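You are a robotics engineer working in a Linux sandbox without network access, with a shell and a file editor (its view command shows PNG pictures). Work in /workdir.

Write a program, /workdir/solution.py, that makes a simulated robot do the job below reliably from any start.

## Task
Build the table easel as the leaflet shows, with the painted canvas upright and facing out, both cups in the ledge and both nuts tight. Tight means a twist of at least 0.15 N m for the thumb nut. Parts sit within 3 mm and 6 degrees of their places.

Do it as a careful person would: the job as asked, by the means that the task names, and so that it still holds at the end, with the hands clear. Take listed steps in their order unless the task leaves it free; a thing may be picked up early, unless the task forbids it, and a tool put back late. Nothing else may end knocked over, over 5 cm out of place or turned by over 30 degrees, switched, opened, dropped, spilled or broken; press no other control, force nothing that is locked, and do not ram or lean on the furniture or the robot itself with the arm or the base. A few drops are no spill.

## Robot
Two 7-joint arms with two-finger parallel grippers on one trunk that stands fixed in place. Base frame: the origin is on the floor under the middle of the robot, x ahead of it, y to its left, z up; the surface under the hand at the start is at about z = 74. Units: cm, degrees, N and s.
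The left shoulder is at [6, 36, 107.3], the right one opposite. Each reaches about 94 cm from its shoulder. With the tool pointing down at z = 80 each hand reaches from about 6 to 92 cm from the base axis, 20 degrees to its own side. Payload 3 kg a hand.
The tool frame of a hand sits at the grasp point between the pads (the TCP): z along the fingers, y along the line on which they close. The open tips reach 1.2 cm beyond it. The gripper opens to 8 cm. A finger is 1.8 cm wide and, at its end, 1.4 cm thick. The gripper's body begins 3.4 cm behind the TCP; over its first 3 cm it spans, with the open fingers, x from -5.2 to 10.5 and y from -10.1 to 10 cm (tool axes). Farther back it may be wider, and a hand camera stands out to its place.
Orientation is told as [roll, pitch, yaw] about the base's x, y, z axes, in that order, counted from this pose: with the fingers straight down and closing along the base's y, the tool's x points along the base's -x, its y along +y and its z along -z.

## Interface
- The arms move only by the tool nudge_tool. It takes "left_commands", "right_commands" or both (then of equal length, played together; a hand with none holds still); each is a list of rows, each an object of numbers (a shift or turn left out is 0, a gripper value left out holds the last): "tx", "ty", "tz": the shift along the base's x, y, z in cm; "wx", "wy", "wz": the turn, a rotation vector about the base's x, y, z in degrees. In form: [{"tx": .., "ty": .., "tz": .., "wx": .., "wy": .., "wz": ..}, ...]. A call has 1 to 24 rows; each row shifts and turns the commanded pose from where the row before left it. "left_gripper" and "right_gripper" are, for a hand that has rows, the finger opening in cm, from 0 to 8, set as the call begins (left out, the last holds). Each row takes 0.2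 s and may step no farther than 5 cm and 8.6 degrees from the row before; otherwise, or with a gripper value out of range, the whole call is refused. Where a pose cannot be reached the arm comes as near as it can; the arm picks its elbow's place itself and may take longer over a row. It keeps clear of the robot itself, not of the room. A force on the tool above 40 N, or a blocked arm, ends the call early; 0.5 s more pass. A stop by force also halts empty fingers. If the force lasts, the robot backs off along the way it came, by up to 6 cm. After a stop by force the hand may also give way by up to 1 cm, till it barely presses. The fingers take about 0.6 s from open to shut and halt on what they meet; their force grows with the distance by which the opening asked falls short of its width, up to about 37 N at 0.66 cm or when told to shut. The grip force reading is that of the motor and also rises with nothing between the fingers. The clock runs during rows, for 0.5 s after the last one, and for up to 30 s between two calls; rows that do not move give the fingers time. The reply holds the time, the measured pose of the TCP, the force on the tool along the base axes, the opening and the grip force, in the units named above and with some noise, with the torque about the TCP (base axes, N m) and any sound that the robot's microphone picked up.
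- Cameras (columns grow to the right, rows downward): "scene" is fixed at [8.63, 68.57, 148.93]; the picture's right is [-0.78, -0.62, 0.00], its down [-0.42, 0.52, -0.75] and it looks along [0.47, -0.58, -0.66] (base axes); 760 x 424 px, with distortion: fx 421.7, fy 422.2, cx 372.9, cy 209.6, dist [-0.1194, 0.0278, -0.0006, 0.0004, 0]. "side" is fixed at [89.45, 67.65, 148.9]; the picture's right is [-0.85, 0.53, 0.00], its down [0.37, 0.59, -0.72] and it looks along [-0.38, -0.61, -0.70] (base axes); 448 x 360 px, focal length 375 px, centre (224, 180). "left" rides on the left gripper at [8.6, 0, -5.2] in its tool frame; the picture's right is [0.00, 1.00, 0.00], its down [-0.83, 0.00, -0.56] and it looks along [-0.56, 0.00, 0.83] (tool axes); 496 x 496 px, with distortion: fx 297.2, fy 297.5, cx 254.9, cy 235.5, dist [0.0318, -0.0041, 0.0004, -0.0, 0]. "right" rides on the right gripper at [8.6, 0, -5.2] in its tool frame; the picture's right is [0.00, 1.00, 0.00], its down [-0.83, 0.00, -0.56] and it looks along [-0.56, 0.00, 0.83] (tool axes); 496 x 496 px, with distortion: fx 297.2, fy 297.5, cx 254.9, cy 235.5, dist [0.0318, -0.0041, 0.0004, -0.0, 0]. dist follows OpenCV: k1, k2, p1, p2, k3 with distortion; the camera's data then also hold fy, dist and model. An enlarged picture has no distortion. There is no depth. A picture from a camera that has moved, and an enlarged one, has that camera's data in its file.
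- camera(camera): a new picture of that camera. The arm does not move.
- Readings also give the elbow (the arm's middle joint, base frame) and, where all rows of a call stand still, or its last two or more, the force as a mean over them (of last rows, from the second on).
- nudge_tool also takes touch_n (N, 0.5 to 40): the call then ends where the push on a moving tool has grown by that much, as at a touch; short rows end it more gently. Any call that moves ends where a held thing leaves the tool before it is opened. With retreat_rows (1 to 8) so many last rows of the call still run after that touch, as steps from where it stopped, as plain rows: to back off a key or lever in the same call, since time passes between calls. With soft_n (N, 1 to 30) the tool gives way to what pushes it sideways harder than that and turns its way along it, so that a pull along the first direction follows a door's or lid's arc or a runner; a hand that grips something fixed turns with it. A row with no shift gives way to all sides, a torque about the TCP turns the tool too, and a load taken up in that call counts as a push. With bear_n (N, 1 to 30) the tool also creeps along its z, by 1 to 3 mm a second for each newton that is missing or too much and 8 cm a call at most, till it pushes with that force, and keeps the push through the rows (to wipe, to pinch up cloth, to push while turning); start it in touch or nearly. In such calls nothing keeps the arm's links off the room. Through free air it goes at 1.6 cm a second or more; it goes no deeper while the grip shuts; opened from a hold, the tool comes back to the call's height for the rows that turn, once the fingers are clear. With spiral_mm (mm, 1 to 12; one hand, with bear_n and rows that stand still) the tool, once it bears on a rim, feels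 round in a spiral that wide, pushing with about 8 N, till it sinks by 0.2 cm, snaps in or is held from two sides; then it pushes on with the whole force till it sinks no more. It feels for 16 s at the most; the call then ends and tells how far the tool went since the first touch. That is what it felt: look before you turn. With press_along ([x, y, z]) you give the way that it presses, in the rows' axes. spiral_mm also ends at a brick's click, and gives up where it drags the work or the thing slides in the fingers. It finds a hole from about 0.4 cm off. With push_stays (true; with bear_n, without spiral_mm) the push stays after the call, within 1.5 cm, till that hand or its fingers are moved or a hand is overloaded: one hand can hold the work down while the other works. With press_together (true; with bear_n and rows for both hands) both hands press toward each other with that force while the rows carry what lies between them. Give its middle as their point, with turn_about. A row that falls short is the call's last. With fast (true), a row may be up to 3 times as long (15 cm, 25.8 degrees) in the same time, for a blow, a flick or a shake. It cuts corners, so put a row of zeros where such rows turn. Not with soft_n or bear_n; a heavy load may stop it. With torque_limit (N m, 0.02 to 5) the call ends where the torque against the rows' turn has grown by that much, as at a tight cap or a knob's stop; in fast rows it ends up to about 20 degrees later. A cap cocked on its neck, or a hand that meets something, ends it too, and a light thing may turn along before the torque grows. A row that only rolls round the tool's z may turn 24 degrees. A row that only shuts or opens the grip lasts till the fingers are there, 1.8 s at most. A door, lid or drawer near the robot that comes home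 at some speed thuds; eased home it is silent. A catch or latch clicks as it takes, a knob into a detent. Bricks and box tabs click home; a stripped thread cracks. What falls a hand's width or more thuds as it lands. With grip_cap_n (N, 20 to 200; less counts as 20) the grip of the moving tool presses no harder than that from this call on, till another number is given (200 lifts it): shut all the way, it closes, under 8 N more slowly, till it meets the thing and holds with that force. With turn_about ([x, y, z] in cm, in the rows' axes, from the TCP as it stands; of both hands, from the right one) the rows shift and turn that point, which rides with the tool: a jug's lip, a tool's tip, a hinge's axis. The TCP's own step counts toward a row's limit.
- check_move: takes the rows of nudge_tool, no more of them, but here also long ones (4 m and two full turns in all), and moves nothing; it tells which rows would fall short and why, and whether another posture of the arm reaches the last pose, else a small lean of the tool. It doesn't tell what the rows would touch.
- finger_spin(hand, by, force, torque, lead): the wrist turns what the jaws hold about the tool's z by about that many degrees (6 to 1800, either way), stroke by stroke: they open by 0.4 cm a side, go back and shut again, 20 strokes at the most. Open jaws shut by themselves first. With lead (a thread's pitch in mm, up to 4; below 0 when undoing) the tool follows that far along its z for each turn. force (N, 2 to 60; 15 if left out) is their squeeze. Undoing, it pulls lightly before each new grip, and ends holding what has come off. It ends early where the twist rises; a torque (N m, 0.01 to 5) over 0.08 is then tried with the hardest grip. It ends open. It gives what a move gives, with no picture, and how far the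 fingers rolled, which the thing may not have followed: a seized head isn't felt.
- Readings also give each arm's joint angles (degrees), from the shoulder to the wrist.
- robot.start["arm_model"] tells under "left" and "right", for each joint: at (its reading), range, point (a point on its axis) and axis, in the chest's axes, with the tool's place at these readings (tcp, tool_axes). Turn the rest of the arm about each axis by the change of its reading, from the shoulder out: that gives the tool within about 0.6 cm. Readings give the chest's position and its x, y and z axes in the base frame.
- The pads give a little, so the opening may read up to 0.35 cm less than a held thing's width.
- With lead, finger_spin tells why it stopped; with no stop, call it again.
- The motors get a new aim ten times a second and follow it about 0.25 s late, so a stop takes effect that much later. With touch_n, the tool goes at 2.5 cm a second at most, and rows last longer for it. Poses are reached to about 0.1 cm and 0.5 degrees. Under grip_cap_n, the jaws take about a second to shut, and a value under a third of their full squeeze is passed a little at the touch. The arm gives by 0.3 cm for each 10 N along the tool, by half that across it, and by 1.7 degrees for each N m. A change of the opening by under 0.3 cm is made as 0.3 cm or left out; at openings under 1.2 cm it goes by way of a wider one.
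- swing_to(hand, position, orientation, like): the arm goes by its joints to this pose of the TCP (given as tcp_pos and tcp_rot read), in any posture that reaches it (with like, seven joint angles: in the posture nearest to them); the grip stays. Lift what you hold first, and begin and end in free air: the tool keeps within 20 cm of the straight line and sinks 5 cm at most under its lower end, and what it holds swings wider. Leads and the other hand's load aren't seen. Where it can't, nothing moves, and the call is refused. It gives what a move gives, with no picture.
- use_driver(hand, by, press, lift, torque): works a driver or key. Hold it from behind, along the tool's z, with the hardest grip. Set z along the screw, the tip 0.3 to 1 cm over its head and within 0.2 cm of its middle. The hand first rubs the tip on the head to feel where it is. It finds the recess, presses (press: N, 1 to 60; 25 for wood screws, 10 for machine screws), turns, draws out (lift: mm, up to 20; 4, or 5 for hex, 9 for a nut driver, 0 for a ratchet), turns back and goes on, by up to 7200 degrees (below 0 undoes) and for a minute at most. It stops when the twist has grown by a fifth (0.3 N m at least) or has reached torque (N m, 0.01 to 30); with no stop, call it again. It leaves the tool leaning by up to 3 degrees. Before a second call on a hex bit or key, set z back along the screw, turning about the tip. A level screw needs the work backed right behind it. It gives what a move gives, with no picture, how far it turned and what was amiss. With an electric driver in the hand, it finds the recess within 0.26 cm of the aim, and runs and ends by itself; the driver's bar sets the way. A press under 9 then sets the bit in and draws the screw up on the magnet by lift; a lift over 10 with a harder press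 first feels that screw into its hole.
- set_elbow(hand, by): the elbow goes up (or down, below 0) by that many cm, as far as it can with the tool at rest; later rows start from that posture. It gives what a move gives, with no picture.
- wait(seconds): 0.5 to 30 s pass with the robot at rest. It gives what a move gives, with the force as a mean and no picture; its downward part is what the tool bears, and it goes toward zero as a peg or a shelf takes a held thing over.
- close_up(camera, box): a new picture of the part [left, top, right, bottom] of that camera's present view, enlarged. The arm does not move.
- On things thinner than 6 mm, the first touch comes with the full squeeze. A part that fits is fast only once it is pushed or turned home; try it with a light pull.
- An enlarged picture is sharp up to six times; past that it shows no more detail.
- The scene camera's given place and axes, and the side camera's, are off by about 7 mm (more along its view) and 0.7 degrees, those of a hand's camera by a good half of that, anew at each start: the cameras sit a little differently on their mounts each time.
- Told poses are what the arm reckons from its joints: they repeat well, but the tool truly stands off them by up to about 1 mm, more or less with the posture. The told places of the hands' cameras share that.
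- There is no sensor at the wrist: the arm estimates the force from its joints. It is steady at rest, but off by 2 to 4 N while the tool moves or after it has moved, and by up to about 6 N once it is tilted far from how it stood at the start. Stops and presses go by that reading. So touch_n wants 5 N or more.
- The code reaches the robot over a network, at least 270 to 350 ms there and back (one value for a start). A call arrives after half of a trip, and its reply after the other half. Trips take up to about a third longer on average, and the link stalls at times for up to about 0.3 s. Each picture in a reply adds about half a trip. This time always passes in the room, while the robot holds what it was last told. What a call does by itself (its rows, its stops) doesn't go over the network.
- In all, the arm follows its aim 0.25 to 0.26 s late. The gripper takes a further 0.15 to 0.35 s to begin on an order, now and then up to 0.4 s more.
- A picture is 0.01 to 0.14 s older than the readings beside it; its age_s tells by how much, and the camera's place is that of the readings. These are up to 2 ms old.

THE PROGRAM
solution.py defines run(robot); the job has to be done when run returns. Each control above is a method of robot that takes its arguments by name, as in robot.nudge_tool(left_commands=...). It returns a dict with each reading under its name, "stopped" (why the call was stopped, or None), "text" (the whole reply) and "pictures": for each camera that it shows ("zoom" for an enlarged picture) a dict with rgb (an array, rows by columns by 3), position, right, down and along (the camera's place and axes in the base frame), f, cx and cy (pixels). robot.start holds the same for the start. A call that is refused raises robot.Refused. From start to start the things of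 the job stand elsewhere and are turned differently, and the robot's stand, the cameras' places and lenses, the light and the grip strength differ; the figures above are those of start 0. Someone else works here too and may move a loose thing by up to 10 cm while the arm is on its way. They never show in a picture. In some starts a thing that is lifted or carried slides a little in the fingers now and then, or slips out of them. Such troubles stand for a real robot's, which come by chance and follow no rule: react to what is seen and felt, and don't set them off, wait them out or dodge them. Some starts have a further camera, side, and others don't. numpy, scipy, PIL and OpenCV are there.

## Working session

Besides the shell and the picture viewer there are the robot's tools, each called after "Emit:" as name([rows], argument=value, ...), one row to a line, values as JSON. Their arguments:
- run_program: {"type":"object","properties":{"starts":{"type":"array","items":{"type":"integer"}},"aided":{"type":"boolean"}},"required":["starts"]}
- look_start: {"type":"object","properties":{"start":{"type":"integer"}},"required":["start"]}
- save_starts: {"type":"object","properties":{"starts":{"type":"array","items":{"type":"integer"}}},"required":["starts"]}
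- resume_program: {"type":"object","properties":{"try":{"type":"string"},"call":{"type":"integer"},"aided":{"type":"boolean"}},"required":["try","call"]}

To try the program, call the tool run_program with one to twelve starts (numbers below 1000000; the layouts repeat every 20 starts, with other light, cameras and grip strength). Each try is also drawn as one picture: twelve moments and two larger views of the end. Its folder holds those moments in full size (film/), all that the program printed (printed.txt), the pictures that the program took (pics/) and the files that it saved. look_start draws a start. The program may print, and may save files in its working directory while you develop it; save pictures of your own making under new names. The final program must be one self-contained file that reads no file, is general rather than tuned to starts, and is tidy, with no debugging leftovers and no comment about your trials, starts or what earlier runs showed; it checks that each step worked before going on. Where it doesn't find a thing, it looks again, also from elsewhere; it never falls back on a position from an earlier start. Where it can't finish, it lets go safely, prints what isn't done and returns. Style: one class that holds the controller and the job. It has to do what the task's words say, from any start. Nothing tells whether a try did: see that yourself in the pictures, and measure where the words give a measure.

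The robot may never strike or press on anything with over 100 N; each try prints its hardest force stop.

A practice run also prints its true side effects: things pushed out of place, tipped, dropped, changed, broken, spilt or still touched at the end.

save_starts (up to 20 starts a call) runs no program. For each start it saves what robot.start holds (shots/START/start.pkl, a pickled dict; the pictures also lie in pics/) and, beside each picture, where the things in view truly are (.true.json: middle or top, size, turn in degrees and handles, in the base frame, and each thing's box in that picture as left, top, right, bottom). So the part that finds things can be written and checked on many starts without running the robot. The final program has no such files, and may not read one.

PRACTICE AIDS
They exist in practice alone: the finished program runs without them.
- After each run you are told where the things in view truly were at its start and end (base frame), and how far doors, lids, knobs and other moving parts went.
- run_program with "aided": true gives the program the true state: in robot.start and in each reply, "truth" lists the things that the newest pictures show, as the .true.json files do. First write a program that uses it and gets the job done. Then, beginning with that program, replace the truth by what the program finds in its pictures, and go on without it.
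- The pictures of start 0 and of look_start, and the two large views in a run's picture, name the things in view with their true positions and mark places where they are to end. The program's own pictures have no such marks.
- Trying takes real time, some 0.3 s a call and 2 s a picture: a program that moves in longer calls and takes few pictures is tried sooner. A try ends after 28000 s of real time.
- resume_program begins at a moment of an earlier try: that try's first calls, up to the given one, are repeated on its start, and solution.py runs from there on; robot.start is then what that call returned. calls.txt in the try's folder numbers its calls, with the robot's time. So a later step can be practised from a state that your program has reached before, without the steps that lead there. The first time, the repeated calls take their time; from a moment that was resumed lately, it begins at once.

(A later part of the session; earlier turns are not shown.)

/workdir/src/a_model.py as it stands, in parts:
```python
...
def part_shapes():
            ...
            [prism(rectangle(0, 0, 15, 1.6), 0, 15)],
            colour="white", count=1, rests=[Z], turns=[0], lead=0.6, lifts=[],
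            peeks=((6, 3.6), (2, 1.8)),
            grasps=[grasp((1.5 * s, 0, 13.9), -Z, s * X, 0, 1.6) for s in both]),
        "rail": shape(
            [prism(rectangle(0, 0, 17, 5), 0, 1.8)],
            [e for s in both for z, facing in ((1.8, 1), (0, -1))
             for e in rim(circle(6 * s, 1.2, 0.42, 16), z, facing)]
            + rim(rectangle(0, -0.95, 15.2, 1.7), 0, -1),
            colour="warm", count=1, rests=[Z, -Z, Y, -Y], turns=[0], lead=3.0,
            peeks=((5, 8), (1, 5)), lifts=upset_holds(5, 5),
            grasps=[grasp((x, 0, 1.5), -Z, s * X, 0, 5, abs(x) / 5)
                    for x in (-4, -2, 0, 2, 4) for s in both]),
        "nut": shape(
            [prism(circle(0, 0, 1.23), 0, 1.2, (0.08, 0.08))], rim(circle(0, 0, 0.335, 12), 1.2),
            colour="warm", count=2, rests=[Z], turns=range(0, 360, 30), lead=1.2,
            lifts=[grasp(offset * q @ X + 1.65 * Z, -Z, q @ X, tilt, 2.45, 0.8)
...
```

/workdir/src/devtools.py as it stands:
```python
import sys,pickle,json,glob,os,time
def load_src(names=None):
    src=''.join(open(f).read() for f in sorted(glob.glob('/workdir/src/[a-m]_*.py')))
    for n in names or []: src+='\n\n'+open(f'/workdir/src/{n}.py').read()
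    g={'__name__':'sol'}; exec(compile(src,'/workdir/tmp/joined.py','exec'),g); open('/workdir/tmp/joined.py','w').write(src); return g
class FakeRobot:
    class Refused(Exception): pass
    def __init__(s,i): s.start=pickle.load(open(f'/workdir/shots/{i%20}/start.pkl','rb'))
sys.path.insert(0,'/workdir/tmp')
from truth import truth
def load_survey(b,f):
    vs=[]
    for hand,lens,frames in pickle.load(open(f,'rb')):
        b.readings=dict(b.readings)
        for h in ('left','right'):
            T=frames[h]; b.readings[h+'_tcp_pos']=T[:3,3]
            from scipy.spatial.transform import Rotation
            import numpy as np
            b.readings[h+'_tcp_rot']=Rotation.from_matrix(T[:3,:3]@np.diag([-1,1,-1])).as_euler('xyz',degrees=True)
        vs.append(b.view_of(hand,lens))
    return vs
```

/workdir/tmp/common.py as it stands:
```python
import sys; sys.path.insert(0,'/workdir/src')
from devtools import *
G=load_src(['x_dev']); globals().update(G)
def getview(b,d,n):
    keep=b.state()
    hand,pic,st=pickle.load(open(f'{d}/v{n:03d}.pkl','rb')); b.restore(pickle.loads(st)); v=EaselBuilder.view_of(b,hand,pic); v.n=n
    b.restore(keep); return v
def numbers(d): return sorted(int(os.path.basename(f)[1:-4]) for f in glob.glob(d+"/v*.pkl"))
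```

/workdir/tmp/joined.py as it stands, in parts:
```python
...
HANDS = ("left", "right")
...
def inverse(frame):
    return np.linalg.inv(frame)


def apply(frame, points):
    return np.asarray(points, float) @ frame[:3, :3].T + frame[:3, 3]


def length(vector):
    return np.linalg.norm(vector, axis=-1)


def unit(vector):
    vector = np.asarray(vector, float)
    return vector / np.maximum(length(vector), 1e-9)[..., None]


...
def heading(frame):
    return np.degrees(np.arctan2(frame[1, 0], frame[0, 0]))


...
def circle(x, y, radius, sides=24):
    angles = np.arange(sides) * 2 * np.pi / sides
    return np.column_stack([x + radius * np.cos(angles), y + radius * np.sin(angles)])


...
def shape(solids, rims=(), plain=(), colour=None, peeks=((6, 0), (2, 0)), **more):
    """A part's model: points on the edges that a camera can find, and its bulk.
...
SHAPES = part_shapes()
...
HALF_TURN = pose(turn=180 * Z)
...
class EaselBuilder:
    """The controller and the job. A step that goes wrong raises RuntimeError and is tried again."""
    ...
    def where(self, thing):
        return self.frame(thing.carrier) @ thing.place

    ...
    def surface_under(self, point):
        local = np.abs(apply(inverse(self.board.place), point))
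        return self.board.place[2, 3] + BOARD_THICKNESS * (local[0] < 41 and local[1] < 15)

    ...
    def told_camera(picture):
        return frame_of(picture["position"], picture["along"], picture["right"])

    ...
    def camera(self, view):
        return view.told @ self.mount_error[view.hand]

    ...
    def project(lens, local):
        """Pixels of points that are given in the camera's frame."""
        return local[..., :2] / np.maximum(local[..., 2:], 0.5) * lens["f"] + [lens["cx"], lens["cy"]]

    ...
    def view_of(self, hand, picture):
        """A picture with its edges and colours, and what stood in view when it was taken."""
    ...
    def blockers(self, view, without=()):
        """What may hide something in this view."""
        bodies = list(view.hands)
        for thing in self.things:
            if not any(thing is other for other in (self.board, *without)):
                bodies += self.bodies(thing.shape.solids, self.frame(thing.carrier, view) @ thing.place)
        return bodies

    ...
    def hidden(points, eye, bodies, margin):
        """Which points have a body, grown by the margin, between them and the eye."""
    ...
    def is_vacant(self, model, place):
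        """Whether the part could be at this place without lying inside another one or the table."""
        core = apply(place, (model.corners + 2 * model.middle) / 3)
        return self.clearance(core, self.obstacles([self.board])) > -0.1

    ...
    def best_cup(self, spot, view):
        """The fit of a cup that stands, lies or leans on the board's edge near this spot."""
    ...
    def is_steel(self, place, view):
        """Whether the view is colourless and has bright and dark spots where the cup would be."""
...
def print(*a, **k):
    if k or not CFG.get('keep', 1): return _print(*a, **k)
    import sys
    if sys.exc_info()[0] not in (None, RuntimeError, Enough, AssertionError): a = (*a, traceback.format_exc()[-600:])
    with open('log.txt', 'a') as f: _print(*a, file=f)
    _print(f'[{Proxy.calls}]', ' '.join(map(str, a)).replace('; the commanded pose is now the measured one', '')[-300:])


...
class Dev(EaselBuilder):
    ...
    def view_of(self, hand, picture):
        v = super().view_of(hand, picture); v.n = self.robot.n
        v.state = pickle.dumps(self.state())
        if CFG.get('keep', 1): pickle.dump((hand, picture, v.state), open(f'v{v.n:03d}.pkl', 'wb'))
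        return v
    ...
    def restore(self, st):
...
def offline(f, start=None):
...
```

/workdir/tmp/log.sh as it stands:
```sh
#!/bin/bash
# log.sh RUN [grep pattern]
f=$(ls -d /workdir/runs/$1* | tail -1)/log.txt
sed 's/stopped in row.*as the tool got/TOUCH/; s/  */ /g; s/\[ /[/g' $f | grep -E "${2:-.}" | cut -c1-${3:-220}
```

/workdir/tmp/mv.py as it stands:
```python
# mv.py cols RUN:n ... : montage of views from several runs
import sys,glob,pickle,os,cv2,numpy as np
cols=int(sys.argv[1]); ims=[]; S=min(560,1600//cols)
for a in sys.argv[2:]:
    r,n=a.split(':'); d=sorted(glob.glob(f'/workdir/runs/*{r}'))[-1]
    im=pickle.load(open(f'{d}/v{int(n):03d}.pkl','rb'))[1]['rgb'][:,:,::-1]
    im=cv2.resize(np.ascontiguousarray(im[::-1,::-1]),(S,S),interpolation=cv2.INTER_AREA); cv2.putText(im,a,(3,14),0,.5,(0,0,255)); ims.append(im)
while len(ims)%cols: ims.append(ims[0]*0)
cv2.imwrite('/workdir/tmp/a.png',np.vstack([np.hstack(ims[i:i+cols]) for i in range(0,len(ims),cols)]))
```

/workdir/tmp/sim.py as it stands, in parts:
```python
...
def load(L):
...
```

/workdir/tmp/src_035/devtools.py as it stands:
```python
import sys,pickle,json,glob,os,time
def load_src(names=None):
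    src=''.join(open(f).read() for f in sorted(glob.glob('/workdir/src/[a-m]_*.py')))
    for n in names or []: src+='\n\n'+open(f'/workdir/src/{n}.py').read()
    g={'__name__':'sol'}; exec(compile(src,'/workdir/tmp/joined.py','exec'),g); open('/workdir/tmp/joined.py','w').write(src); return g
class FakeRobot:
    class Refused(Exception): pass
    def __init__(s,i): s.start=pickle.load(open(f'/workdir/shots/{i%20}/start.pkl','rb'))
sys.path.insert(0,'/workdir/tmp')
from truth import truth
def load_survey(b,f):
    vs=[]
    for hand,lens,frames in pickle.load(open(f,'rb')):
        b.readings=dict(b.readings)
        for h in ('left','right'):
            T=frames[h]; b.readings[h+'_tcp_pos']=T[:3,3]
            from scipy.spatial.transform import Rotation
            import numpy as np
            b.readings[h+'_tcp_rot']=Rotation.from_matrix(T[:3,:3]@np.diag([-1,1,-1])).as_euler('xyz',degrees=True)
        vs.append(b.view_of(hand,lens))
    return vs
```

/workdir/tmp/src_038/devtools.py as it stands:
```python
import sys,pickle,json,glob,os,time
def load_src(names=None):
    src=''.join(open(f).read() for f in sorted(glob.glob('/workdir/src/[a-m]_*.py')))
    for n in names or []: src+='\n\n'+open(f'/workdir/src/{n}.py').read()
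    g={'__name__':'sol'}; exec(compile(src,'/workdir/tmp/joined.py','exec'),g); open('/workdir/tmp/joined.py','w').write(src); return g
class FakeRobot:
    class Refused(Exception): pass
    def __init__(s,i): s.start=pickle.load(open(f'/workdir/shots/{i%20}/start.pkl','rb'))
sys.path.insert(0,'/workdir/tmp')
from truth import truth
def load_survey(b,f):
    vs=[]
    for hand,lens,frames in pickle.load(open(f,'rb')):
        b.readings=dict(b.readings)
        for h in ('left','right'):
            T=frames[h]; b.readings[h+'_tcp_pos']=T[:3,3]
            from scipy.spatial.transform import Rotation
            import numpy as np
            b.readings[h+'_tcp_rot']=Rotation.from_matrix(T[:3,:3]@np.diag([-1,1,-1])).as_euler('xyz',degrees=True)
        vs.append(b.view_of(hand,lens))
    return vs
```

View /workdir/tmp/a.png

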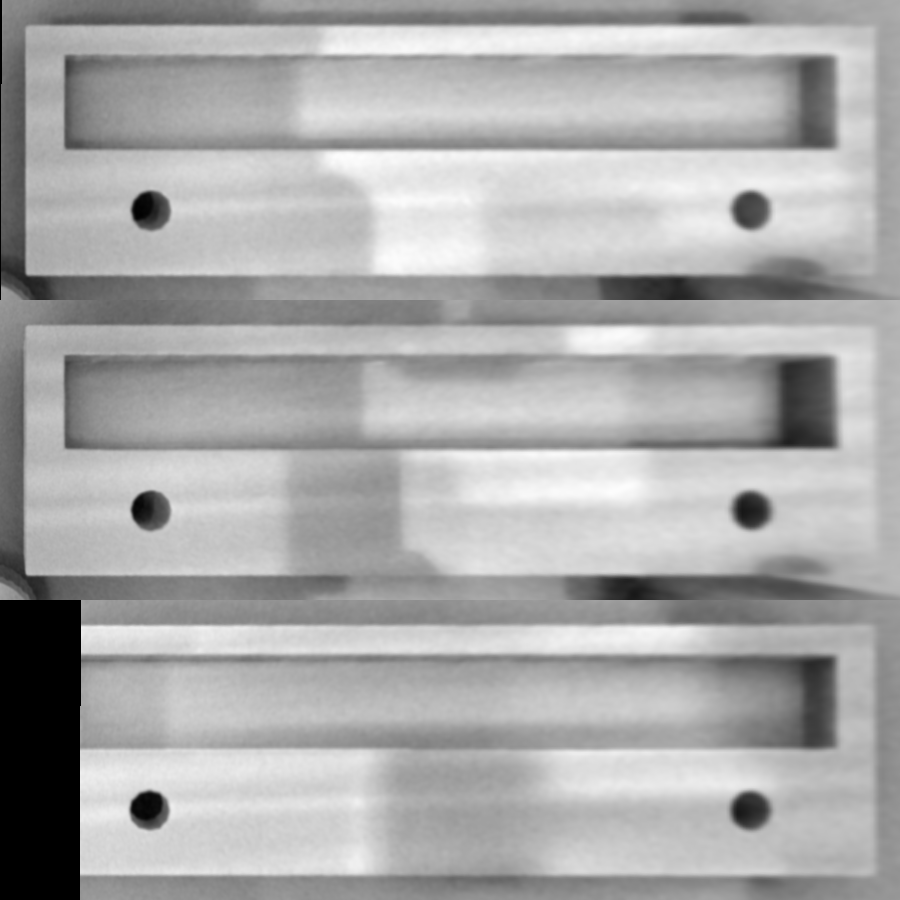

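```bash
cd /workdir; export OMP_NUM_THREADS=1; sed -i 's/rim(rectangle(0, -0.95, 15.2, 1.7), 0, -1)/rim(rectangle(0, -0.97, 15.44, 1.9), 0, -1)/' src/a_model.py; python3 tmp/mv.py 3 169:115 188:707 188:726 183:864 185:360 169:811; bash tmp/log.sh 037_start169 . 150 | sed -n 1,22p; bash tmp/log.sh 039_start188 . 150 | grep -A25 "UPSET rail"
```

```text
[22] fit board@None v19 sup [0.22 0.63 0.88 0.83 0.84 0.87] n=185 d [-0.35 -0.23 -0.02] [-0. 0. 0.] sd [0.02 0.01 0.02]
[22] fit board@None v19 sup [0.26 0.59 0.87 0.83 0.87 0.88] n=188 d [-0.39 -0.23 -0.02] [-0. 0. 0.1] sd [0.02 0.01 0.02]
[70] board [50.2 21.7 74.4]; leaflet [84.3 10. 87.2]; canvas [61.5 -0.5 82.3]; base [52.1 21.8 76.2]; ledge [64.8 52.2 75.7]; rail [53.3 0.1 75.7]; up
[70] == -1 cpu 55
[70] take nut right at [48. 10.5 76.2] z [0. -0. -1.] x [0.49 -0.87 0. ]
[73] fit nut@None v73 sup [0.32] n=44 d [-0.06 0.07 -0.04] [2.9 2.3 1.1] sd [0.01 0.01 0.03]
[86] nudge_tool right {'touch_n': 5} -> TOUCH F [2.0, 1.8, 0.8] at [46.1 5.85 76.4 ] op 2.32
[88] take base right at [52.1 21.8 76.4] z [0. -0. -1.] x [-0.01 -1. 0. ]
[104] nudge_tool right {'touch_n': 5} -> TOUCH F [-0.1, 0.9, -2.5] at [52.19 24.71 76.35] op 3.2
[112] == 0 cpu 63
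[112] take stretcher left at [47.7 43.8 76.5] z [0.11 0.02 -0.99] x [0.02 1. 0.02]
[115] fit stretcher@None v115 sup [0.4] n=26 d [0.02 -0.09 -0.12] [0.1 0.4 0.2] sd [0.02 0.02 0.08]
[115] fit stretcher@None v115 sup [0.35] n=23 d [-0.03 0.08 -0.1 ] [-0.6 0.5 -0.5] sd [0.02 0.01 0.05]
[117] fit stretcher@None v117 sup [0.64 0.44] n=71 d [-0.01 -0.04 0.04] [0.3 -0.7 -0.2] sd [0.02 0.02 0.04]
[117] fit stretcher@None v117 sup [0.63 0.47] n=72 d [-0.02 -0.05 0.02] [0.2 -0.3 -0.3] sd [0.02 0.02 0.04]
[117] fit stretcher@None v117 sup [0.53 0.42] n=73 d [-0.09 -0.02 0.08] [0.7 2.7 -0.6] sd [0.01 0.01 0.03]
[119] nudge_tool left {'touch_n': 8} -> TOUCH F [1.2, -1.0, 1.6] at [47.65 43.62 76.32] op 2.71
Trouble: the fingers met something on their way round the stretcher.
[119] free_hands
[143] fit upright@None v129 sup [0.71 0.45 0. ] n=85 d [-0.01 -0.01 -0.01] [0.4 0.1 -0. ] sd [0.03 0.04 0.04]
[143] fit stretcher@None v132 sup [0.58 0.36 0.52] n=129 d [0.1 0.06 0.06] [0.4 0. -0.8] sd [0.02 0.03 0.04]
[143] fit cup@None v132 sup [0.67 0.64 0.42] n=217 d [-0.06 -0.03 -0.16] [0. 0.3 0.2] sd [0.02 0.03 0.04]
[644] UPSET rail 73
Trouble: upset.
[645] free_hands
[670] fit nut@None v670 sup [0.82 0.89 0.24] n=265 d [0.06 -0.22 0.03] [0.5 -0.2 0. ] sd [0.02 0.02 0.04]
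[670] missing []
[670] == t670 cpu 237
[675] fit easel@None v675 sup [0.54 0.46] n=196 d [0.12 -0.02 0.12] [-0.3 0.2 -0.1] sd [0.01 0.01 0.02]
[675] inspect canvas [0.03 -0.61 -0.05] [-1.9 0.8 0.2] [0.03 0.08 -0.12] [0.4 -0.1 -0. ]
Trouble: no hand can take the rail where it lies.
[675] free_hands
[702] fit rail@None v699 sup [0.61 0.28 0.49] n=108 d [-0.21 -0.09 0.02] [0. 0.1 -0. ] sd [0.02 0.02 0.04]
[702] fit cup@None v699 sup [0.47 0.49 0.81] n=227 d [0.04 -0.1 -0.06] [0.1 0.1 0.2] sd [0.01 0.01 0.04]
[702] missing []
[702] == t702 cpu 285
[703] inspect canvas [0.1 0.02 0. ] [0.1 -0. 0.7]
[704] take rail right at [70.6 -3.3 77.6] z [0.06 -0.37 -0.93] x [0.44 -0.82 0.36]
[707] fit rail@None v707 sup [0.21] n=13 d [-0.08 0.07 -0.02] [0.4 -0.1 -1.2] sd [0.02 0.03 0.11]
[709] fit rail@None v709 sup [0.67 0.45] n=78 d [-0.02 0.02 -0.04] [-0.3 -0.2 0. ] sd [0.01 0.01 0.03]
[719] nudge_tool right {'touch_n': 5} -> TOUCH F [-0.3, -0.1, -0.9] at [59.7 -11.28 77.14] op 5.0
[722] take rail right at [64.7 -22.5 76.4] z [-0.2 0.45 -0.87] x [-0.36 0.79 0.49]
[737] take rail left at [56.1 -3.4 108.1] z [-0.11 -0.97 -0.24] x [-0.41 0.26 -0.88]
[741] fit rail@right v741 sup [0.31] n=23 d [0.01 -0.07 -0.08] [-0.2 -0.5 0.3] sd [0.03 0.01 0.02]
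[758] fit easel@None v758 sup [0. 0. 0.65] n=35 d [-0.16 0.3 0.01] [-0.1 -0. -2.1] sd [0.03 0.01 0.08]
[758] fit easel@None v758 sup [0. 0. 0.65] n=35 d [-0.15 0.3 0.01] [-0.1 -0. -2. ] sd [0.03 0.01 0.08]
[758] fit easel@None v758 sup [0. 0. 0.77] n=37 d [-0.07 0.18 0.39] [-1. -0.1 -1.4] sd [0.06 0.04 0.13]
[758] fit upright@base v758 sup [0.85 0. 0.58] n=62 d [-0.31 0.09 0.1 ] [0.2 -2.3 1.8] sd [0.02 0.05 0.04]
```

View /workdir/tmp/a.png

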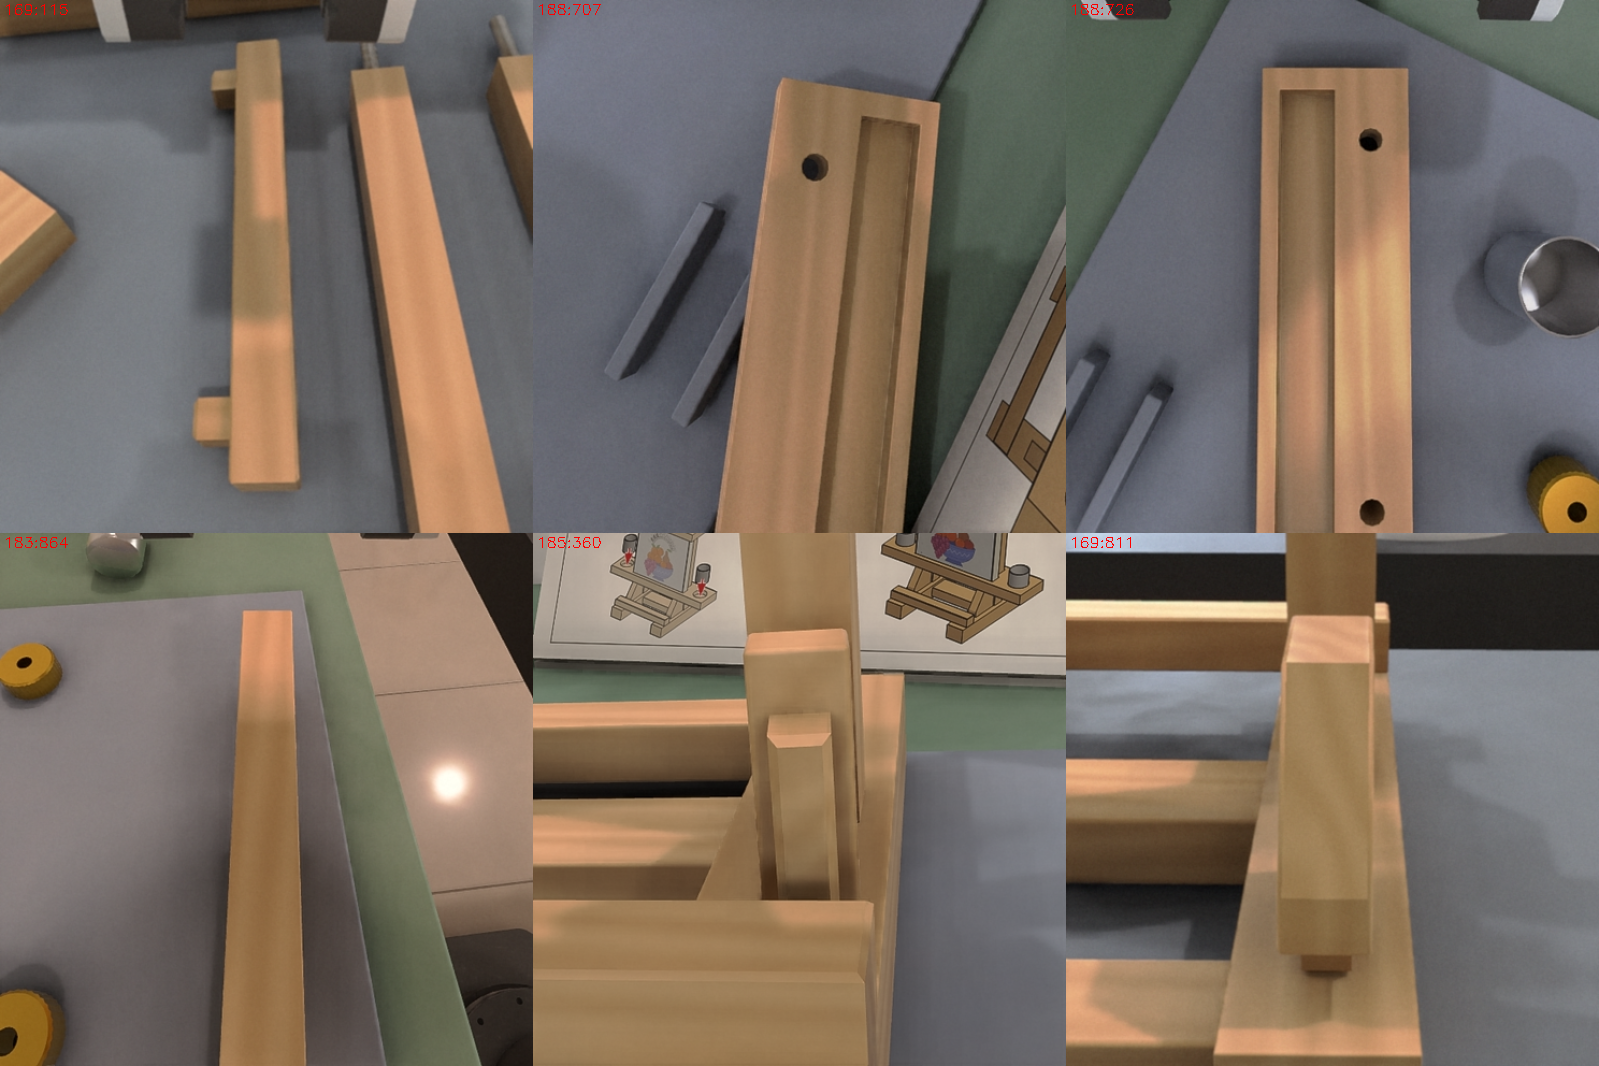

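```bash
cd /workdir; export OMP_NUM_THREADS=1; python3 tmp/mv.py 4 190:11 190:22 190:68 190:71 190:74 190:77 190:80 190:83 190:86 190:89 190:93 190:96 2>&1 | tail -1; python3 - <<'E'
import sys; sys.path.insert(0,'tmp')
from common import *
d='runs/039_start190'
for n in numbers(d)[:60]:
    hand,pic,st=pickle.load(open(f'{d}/v{n:03d}.pkl','rb')); st=pickle.loads(st)
    p=np.array(pic['position']); a=np.array(pic['along']); t=(76-p[2])/a[2]
    print(n,hand,p.round(),(p+t*a).round(),round(pic['f']),sum(t['kind']=='cup' for t in st['things']))
E
```

```text
FileNotFoundError: [Errno 2] No such file or directory: '/workdir/runs/039_start190/v068.pkl'
[0] 5 left [ 42.  46. 121.] [55. 46. 76.] 303 0
[0] 8 left [ 62.  38. 121.] [75. 38. 76.] 303 0
[0] 11 left [ 42.  14. 121.] [55. 14. 76.] 303 0
[0] 16 right [ 42. -20. 121.] [ 55. -20.  76.] 303 0
[0] 19 right [ 62. -26. 121.] [ 75. -26.  76.] 303 0
[0] 22 right [ 57.  -3. 120.] [70. -3. 76.] 303 0
[0] 27 left [ 58.   4. 104.] [64. 16. 76.] 509 0
[0] 30 left [ 64.  13. 114.] [67. 14. 76.] 647 0
[0] 33 left [49. 12. 98.] [66. 12. 76.] 501 0
[0] 36 left [ 62.  16. 105.] [63.  8. 76.] 587 0
[0] 39 left [ 70.  13. 103.] [58. 11. 76.] 559 0
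[0] 45 right [ 58.  -2. 104.] [ 64. -13.  76.] 698 0
[0] 48 right [ 64. -11. 113.] [ 66. -12.  76.] 872 0
[0] 51 right [48. -9. 97.] [66. -9. 76.] 575 0
[0] 54 right [ 62. -14. 105.] [62. -5. 76.] 688 0
[0] 57 right [ 69. -11. 102.] [58. -9. 76.] 631 0
[0] 63 left [35.  8. 98.] [41.  8. 76.] 1154 0
[0] 66 left [24.  7. 92.] [43.  9. 76.] 1055 0
[0] 69 left [68.  6. 96.] [80.  6. 76.] 1102 1
[0] 72 left [35. 53. 97.] [41. 53. 76.] 1154 1
[0] 78 right [ 58. -38.  98.] [ 64. -38.  76.] 1182 1
[0] 82 right [ 42. -38.  98.] [ 48. -38.  76.] 1175 1
[0] 86 right [ 35. -30.  98.] [ 41. -30.  76.] 1172 1
[0] 89 right [ 45. -43.  92.] [ 36. -26.  76.] 972 1
[0] 95 left [70. 49. 98.] [76. 49. 76.] 1154 1
[0] 101 right [ 52. -38.  97.] [ 59. -38.  76.] 1172 1
[0] 106 left [ 47.  52. 121.] [60. 52. 76.] 303 1
[0] 109 left [ 65.  44. 121.] [78. 44. 76.] 303 1
[0] 112 left [ 47.  20. 121.] [60. 20. 76.] 303 1
[0] 117 right [ 47. -14. 121.] [ 60. -14.  76.] 303 1
[0] 120 right [ 63. -20. 121.] [ 76. -20.  76.] 303 1
[0] 123 right [ 54.   3. 120.] [67.  3. 76.] 303 1
[0] 128 left [68.  5. 96.] [80.  5. 76.] 1094 1
[0] 134 right [ 58. -38.  98.] [ 64. -38.  76.] 1182 1
[0] 138 right [ 43. -38.  98.] [ 49. -38.  76.] 1172 1
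[0] 142 right [ 37. -45.  97.] [ 43. -45.  76.] 1172 1
[0] 147 left [53. 10. 98.] [59. 10. 76.] 1154 1
[0] 150 left [61. 11. 98.] [67. 11. 76.] 1154 1
[0] 155 right [ 50. -38.  98.] [ 57. -38.  76.] 1182 1
[0] 160 left [70. 50. 98.] [76. 50. 76.] 1154 1
[0] 163 left [ 36.  39. 121.] [49. 39. 76.] 303 1
[0] 166 left [ 56.  31. 121.] [69. 31. 76.] 303 1
[0] 169 left [ 36.   7. 121.] [49.  7. 76.] 303 1
[0] 174 right [ 36. -27. 121.] [ 49. -27.  76.] 303 1
[0] 177 right [ 56. -33. 121.] [ 69. -33.  76.] 303 1
[0] 180 right [ 51. -10. 120.] [ 64. -10.  76.] 303 1
[0] 185 left [68.  6. 96.] [80.  6. 76.] 1096 1
[0] 188 left [34. 49. 98.] [41. 49. 76.] 1154 1
[0] 191 left [38. 63. 92.] [38. 45. 76.] 1086 1
[0] 196 right [ 59. -37.  97.] [ 65. -37.  76.] 1175 1
[0] 201 left [ 38.  54. 121.] [51. 54. 76.] 303 1
[0] 204 left [ 58.  46. 121.] [71. 46. 76.] 303 1
[0] 207 left [ 38.  22. 121.] [51. 22. 76.] 303 1
[0] 212 right [ 38. -12. 121.] [ 51. -12.  76.] 303 1
[0] 215 right [ 58. -18. 121.] [ 71. -18.  76.] 303 1
[0] 218 right [ 53.   5. 120.] [66.  5. 76.] 303 1
[0] 223 left [68.  6. 96.] [80.  6. 76.] 1094 1
[0] 228 right [ 59. -38.  97.] [ 66. -38.  76.] 1181 1
[0] 231 right [ 42. -38.  98.] [ 48. -38.  76.] 1175 1
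[0] 236 left [35. 58. 98.] [41. 58. 76.] 1154 1
```

```bash
cd /workdir; export OMP_NUM_THREADS=1; python3 tmp/mv.py 4 190:11 190:22 190:69 190:128 190:72 190:86 190:95 190:191; cat > tmp/t.py <<'E'
from common import *
d='runs/039_start190'
for n in (69,128,185,223):
    b=offline(f'{d}/v{n:03d}.pkl'); v=getview(b,d,n)
    c=np.array(v.lens['position']);a=np.array(v.lens['along'])
    spot=np.array([75.9,5.8,74])
    f=b.best_cup(spot,v); print(n,f.support,f.found,b.is_steel(f.place,v),apply(f.place,SHAPES['cup'].middle),f.place[:3,2], b.is_vacant(SHAPES['cup'],f.place))
print([(t.kind,t.place[:3,3],heading(t.place)) for t in b.things if t.kind in('leaflet','board')])
E
python3 tmp/t.py
```

```text
69 0.9308047723138427 120.87096284900701 False [75.84  5.77 75.83] [-0.01 -0.    1.  ] True
128 0.9091752803801721 118.06223475293308 False [75.86  5.78 75.79] [-0.01 -0.    1.  ] True
185 0.9306587174799442 122.71331412809064 False [75.84  5.79 75.79] [-0.01 -0.    1.  ] True
223 0.9102159184925133 118.1973682786276 False [75.86  5.77 75.82] [-0.01 -0.    1.  ] True
[('board', array([57.93, 12.13, 73.95]), np.float64(-89.54989384825939)), ('leaflet', array([84.95,  4.5 , 74.  ]), np.float64(-90.0))]
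```

View /workdir/tmp/a.png

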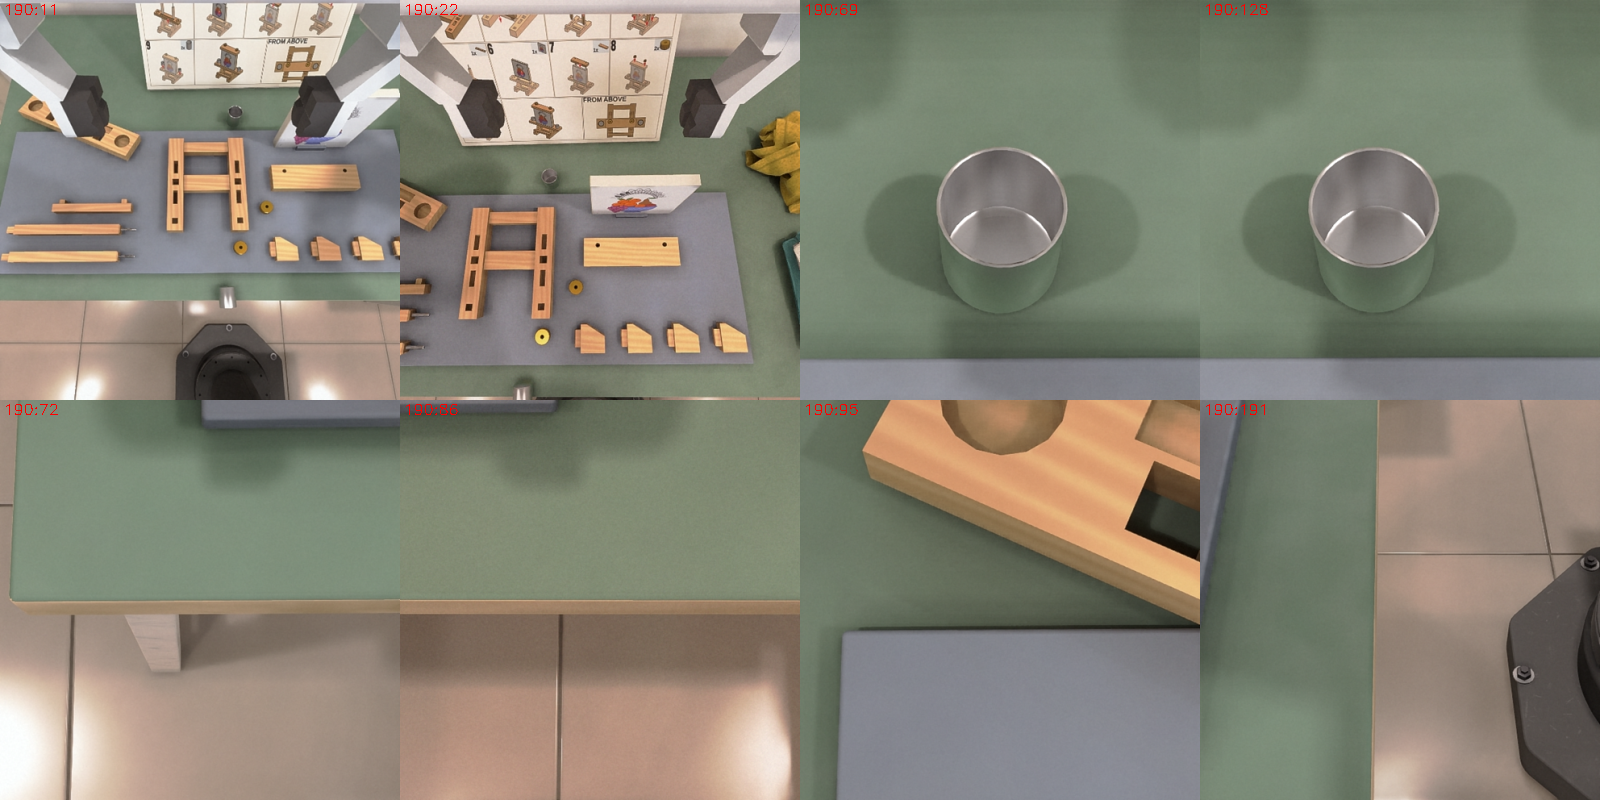

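```bash
cd /workdir; export OMP_NUM_THREADS=1; cat > tmp/t.py <<'E'
from common import *
from multiprocessing import Pool
def job(d):
    out=[]
    if os.path.exists(d+'/state_-1.pkl'): last=pickle.load(open(d+'/state_-1.pkl','rb'))[0]; N=last['n']; cups=[apply(t['place'],SHAPES['cup'].middle) for t in last['things'] if t['kind']=='cup']
    else: N=230; cups=[np.array([75.9,5.8,76]),np.array([39,8.7,76])]
    for n in numbers(d):
        if n>N: break
        hand,pic,st=pickle.load(open(f'{d}/v{n:03d}.pkl','rb'))
        if pic['f']<1000 or n<50: continue
        b=offline(f'{d}/v{n:03d}.pkl'); v=getview(b,d,n)
        cam=b.camera(v); h,w=v.warm.shape
        ray=cam[:3,:3]@[(w/2-pic['cx'])/pic['f'],(h/2-pic['cy'])/pic['f'],1]
        p=cam[:3,3]+ray*(76.3-cam[2,3])/ray[2]; spot=np.array([p[0],p[1],b.surface_under(p)])
        f=b.best_cup(spot,v); place=f.place
        middle = apply(inverse(cam) @ place, SHAPES["cup"].middle)
        disc = [middle + (x, y, 0) for radius in (0.3, 0.6, 0.9, 1.2) for x, y in circle(0, 0, radius)]
        px = b.project(v.lens, np.array(disc)).T[::-1]
        g,wm,br=(ndimage.map_coordinates(np.float32(l),px,order=1) for l in (v.green,v.warm,v.brightness))
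        near=min(length((c-p)[:2]) for c in cups)<3
        out.append(f'{"CUP" if near else "no "} {d[-3:]}:{n} sup {f.support:.2f} n {f.found:.0f} green {g.mean():.2f} warm {wm.mean():.2f} contrast {np.percentile(br,95)/np.percentile(br,15):.2f}')
    return out
with Pool(2) as p:
    for r in p.imap(job,sorted(glob.glob('/workdir/runs/03[579]*'))): print(*r,sep='\n',flush=True)
E
time python3 tmp/t.py > tmp/f1.txt; grep CUP tmp/f1.txt | sort -k8 -rn | head -14; echo; grep CUP tmp/f1.txt | sort -k4 -n | head -6; echo;  grep CUP tmp/f1.txt | sort -k12 -n | head -6; echo;  grep CUP tmp/f1.txt | sort -k10 -rn | head -4; echo; grep "^no" tmp/f1.txt | sort -k4 -rn | head -20; wc -l tmp/f1.txt
```

```text
CUP 161:64 sup 0.96 n 127 green 0.47 warm 0.00 contrast 1.41
CUP 182:72 sup 0.97 n 130 green 0.29 warm 0.00 contrast 1.44
CUP 142:66 sup 0.93 n 123 green 0.29 warm 0.00 contrast 1.45
CUP 192:73 sup 0.97 n 128 green 0.26 warm 0.00 contrast 1.58
CUP 162:66 sup 0.93 n 124 green 0.22 warm 0.00 contrast 1.39
CUP 158:70 sup 0.86 n 116 green 0.17 warm 0.00 contrast 1.51
CUP 164:74 sup 0.93 n 123 green 0.15 warm 0.00 contrast 1.64
CUP 155:70 sup 0.93 n 125 green 0.15 warm 0.00 contrast 1.54
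CUP 195:71 sup 0.92 n 121 green 0.14 warm 0.00 contrast 1.44
CUP 188:72 sup 0.91 n 119 green 0.14 warm 0.00 contrast 1.49
CUP 190:69 sup 0.91 n 118 green 0.12 warm 0.00 contrast 1.46
CUP 190:185 sup 0.93 n 123 green 0.12 warm 0.00 contrast 1.48
CUP 190:128 sup 0.90 n 117 green 0.12 warm 0.00 contrast 1.44
CUP 184:74 sup 0.91 n 122 green 0.12 warm 0.00 contrast 1.50

CUP 195:62 sup 0.50 n 35 green 0.05 warm 0.00 contrast 1.84
CUP 155:64 sup 0.61 n 82 green 0.00 warm 0.00 contrast 6.10
CUP 140:62 sup 0.62 n 59 green 0.00 warm 0.00 contrast 1.75
CUP 160:61 sup 0.65 n 65 green 0.00 warm 0.00 contrast 1.86
CUP 171:65 sup 0.66 n 67 green 0.00 warm 0.00 contrast 1.84
CUP 171:68 sup 0.69 n 81 green 0.00 warm 0.00 contrast 1.94

CUP 170:63 sup 0.73 n 70 green 0.00 warm 0.00 contrast 1.33
CUP 183:67 sup 0.94 n 123 green 0.00 warm 0.00 contrast 1.35
CUP 171:76 sup 0.94 n 125 green 0.00 warm 0.00 contrast 1.37
CUP 142:74 sup 0.91 n 120 green 0.00 warm 0.00 contrast 1.38
CUP 160:75 sup 0.92 n 121 green 0.00 warm 0.00 contrast 1.38
CUP 162:66 sup 0.93 n 124 green 0.22 warm 0.00 contrast 1.39

CUP 195:71 sup 0.92 n 121 green 0.14 warm 0.00 contrast 1.44
CUP 195:68 sup 0.80 n 83 green 0.00 warm 0.00 contrast 2.20
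CUP 195:62 sup 0.50 n 35 green 0.05 warm 0.00 contrast 1.84
CUP 194:112 sup 0.93 n 122 green 0.00 warm 0.00 contrast 1.44

no  170:69 sup 0.88 n 114 green 0.12 warm 0.00 contrast 1.47
no  170:193 sup 0.88 n 114 green 0.10 warm 0.00 contrast 1.49
no  170:131 sup 0.86 n 112 green 0.12 warm 0.00 contrast 1.53
no  190:155 sup 0.78 n 56 green 0.00 warm 0.00 contrast 1.06
no  190:101 sup 0.78 n 54 green 0.00 warm 0.00 contrast 1.05
no  170:225 sup 0.76 n 41 green 0.00 warm 0.00 contrast 1.37
no  170:91 sup 0.75 n 41 green 0.00 warm 0.00 contrast 1.78
no  170:207 sup 0.75 n 47 green 0.00 warm 0.18 contrast 1.66
no  170:78 sup 0.71 n 49 green 0.00 warm 0.00 contrast 1.12
no  170:222 sup 0.70 n 31 green 0.00 warm 0.00 contrast 1.12
no  170:228 sup 0.69 n 56 green 0.00 warm 0.00 contrast 1.77
no  170:212 sup 0.69 n 42 green 0.60 warm 0.37 contrast 2.16
no  170:204 sup 0.69 n 48 green 0.00 warm 0.00 contrast 1.11
no  190:95 sup 0.68 n 41 green 0.96 warm 0.04 contrast 1.16
no  170:94 sup 0.66 n 55 green 0.00 warm 0.00 contrast 1.87
no  190:82 sup 0.65 n 31 green 0.00 warm 0.18 contrast 1.65
no  190:196 sup 0.64 n 26 green 0.00 warm 0.00 contrast 1.09
no  190:160 sup 0.64 n 43 green 1.00 warm 0.00 contrast 1.12
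no  170:146 sup 0.64 n 9 green 0.00 warm 0.00 contrast 1.27
no  190:228 sup 0.63 n 26 green 0.00 warm 0.00 contrast 1.08
157 tmp/f1.txt
real	3m54.099s
user	7m34.496s
sys	0m1.162s
```

```bash
cd /workdir; export OMP_NUM_THREADS=1; cat > tmp/t.py <<'E'
from common import *
from multiprocessing import Pool
def job(d):
    out=[]
    if d.endswith(('191','190')): return out
    N=pickle.load(open(d+'/state_-1.pkl','rb'))[0]['n']
    b=offline(d+'/state_-1.pkl')
    for n in numbers(d):
        if n<N: continue
        hand,pic,st=pickle.load(open(f'{d}/v{n:03d}.pkl','rb')); b.restore(pickle.loads(st))
        c=[t for t in b.things if t.kind=='canvas' and t.carrier not in HANDS]
        if not c: continue
        v=None
        for name,frame in (('front',b.where(c[0])),('back',b.where(c[0])@HALF_TURN)):
            points = apply(frame, [(x, -0.8, z) for x in range(-5, 6) for z in range(2, 13)])
            cam=b.told_camera(pic)@b.mount_error[hand]; eye=cam[:3,3]
            loc=apply(inverse(cam), points); pixels = b.project(pic, loc)
            seen = ((pixels > 0) & (pixels < pic['rgb'].shape[1::-1])).all(1)&(loc[:,2]>3)
            ob=-unit(eye - points.mean(0)) @ frame[:3, 1]
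            if seen.mean()<0.6 or ob<0.3: continue
            v=v or EaselBuilder.view_of(b,hand,pic)
            seen &= ~b.hidden(points, eye, b.blockers(v,c), 0.5)
            if seen.mean()<0.5: continue
            cols,rows=pixels[seen].astype(int).T
            g=v.greenness[rows,cols]; w=v.warmth[rows,cols]
            out.append(f'{name} {d[-3:]}:{n} seen {seen.mean():.2f} ob {ob:.2f} gstd {g.std():.3f} share {(np.hypot(g-np.median(g),(w-np.median(w))/2)>0.12).mean():.2f}')
    return out
with Pool(2) as p:
    for r in p.imap(job,sorted(glob.glob('/workdir/runs/03[79]*'))):
        if r: print(*r,sep='\n',flush=True)
E
time python3 tmp/t.py > tmp/f1.txt; grep -c front tmp/f1.txt; grep -c back tmp/f1.txt; grep front tmp/f1.txt | sort -k8 -n | head -8; echo; grep back tmp/f1.txt | sort -k8 -rn | head -8; echo;  grep front tmp/f1.txt | sort -k10 -n | head -5; echo; grep back tmp/f1.txt | sort -k10 -rn | head -5
python3 - <<'E'
import glob,json,cv2,numpy as np
ims=[]
for i in range(20):
    f=glob.glob(f'/workdir/shots/{i}/pics/*scene.png')[0]
    t=json.load(open(f.replace('.png','.true.json')))
    th=t if isinstance(t,list) else t.get('things')
    c=[x for x in th if 'canvas' in json.dumps(x)]
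    if i==0: print(c)
    im=cv2.imread(f)
    if c:
        l,t_,r,b=map(int,c[0]['box']); ims.append(cv2.resize(im[max(0,t_-5):b+5,max(0,l-5):r+5],(200,200),interpolation=cv2.INTER_CUBIC))
    else: ims.append(np.zeros((200,200,3),np.uint8))
cv2.imwrite('/workdir/tmp/a.png',np.vstack([np.hstack(ims[i:i+5]) for i in range(0,20,5)]))
E
```

```text
357
26
front 167:608 seen 1.00 ob 0.44 gstd 0.007 share 0.18
front 168:1122 seen 0.97 ob 0.40 gstd 0.027 share 0.06
front 168:977 seen 1.00 ob 0.37 gstd 0.029 share 0.08
front 168:1116 seen 0.86 ob 0.38 gstd 0.032 share 0.08
front 167:633 seen 0.80 ob 0.51 gstd 0.033 share 0.67
front 167:621 seen 0.71 ob 0.66 gstd 0.037 share 0.10
front 182:738 seen 0.64 ob 0.30 gstd 0.067 share 0.29
front 182:769 seen 0.74 ob 0.30 gstd 0.086 share 0.34

back 168:999 seen 0.82 ob 0.69 gstd 0.048 share 0.36
back 168:1012 seen 0.82 ob 0.71 gstd 0.047 share 0.41
back 195:812 seen 0.53 ob 0.49 gstd 0.007 share 0.00
back 195:1075 seen 0.54 ob 0.59 gstd 0.006 share 0.00
back 183:836 seen 0.50 ob 0.41 gstd 0.006 share 0.00
back 183:811 seen 0.82 ob 0.70 gstd 0.006 share 0.00
back 163:587 seen 0.82 ob 0.69 gstd 0.006 share 0.00
back 185:1060 seen 0.53 ob 0.59 gstd 0.005 share 0.00

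front 168:1122 seen 0.97 ob 0.40 gstd 0.027 share 0.06
front 168:1116 seen 0.86 ob 0.38 gstd 0.032 share 0.08
front 168:977 seen 1.00 ob 0.37 gstd 0.029 share 0.08
front 167:621 seen 0.71 ob 0.66 gstd 0.037 share 0.10
front 167:608 seen 1.00 ob 0.44 gstd 0.007 share 0.18

back 168:1012 seen 0.82 ob 0.71 gstd 0.047 share 0.41
back 168:999 seen 0.82 ob 0.69 gstd 0.048 share 0.36
back 195:812 seen 0.53 ob 0.49 gstd 0.007 share 0.00
back 195:1075 seen 0.54 ob 0.59 gstd 0.006 share 0.00
back 192:837 seen 0.52 ob 0.46 gstd 0.004 share 0.00
[{'name': 'canvas ledge', 'centre': [58.9, 37.8, 75.8], 'size': [27.0, 5.6, 1.8], 'yaw': 76.0, 'tilt': 0, 'foot_top_z': [74.9, 76.7], 'box': [221, 257, 345, 340]}, {'name': 'painted canvas', 'centre': [65.0, -14.7, 82.4], 'size': [15.0, 1.6, 15.0], 'yaw': -88.0, 'tilt': 0, 'foot_top_z': [74.9, 89.9], 'box': [388, 119, 424, 188]}]
real	0m36.084s
user	0m38.090s
sys	0m6.030s
```

View /workdir/tmp/a.png

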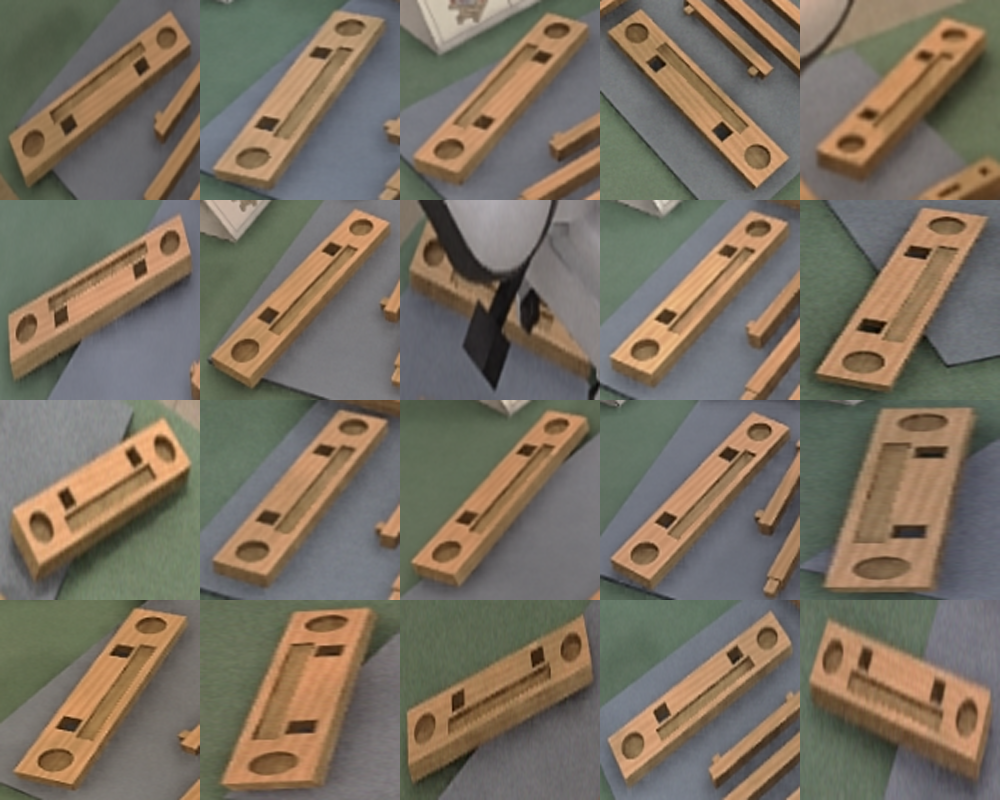

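```bash
cd /workdir; python3 - <<'E'
import glob,json,cv2,numpy as np
ims=[]
for i in range(20):
    f=glob.glob(f'/workdir/shots/{i}/pics/*scene.png')[0]
    t=json.load(open(f.replace('.png','.true.json')))
    th=t if isinstance(t,list) else t.get('things')
    c=[x for x in th if x['name']=='painted canvas']
    im=cv2.imread(f)
    if c:
        print(i,c[0]['yaw'],c[0]['tilt'],end='; ')
        l,t_,r,b=map(int,c[0]['box']); ims.append(cv2.resize(im[max(0,t_-5):b+5,max(0,l-5):r+5],(200,200),interpolation=cv2.INTER_CUBIC))
    else: ims.append(np.zeros((200,200,3),np.uint8))
cv2.imwrite('/workdir/tmp/a.png',np.vstack([np.hstack(ims[i:i+5]) for i in range(0,20,5)]))
E
```

```text
0 -88.0 0; 1 -90.0 0; 2 -90.0 0; 3 -91.0 0; 4 -90.0 0; 5 -88.0 0; 6 -95.0 0; 7 -89.0 0; 8 -93.0 0; 9 -91.0 0; 10 -90.0 0; 11 -90.0 0; 12 -90.0 0; 13 -90.0 0; 14 -92.0 0; 15 -89.0 0; 16 -88.0 0; 17 -92.0 0; 18 -92.0 0; 19 -90.0 0; 
```

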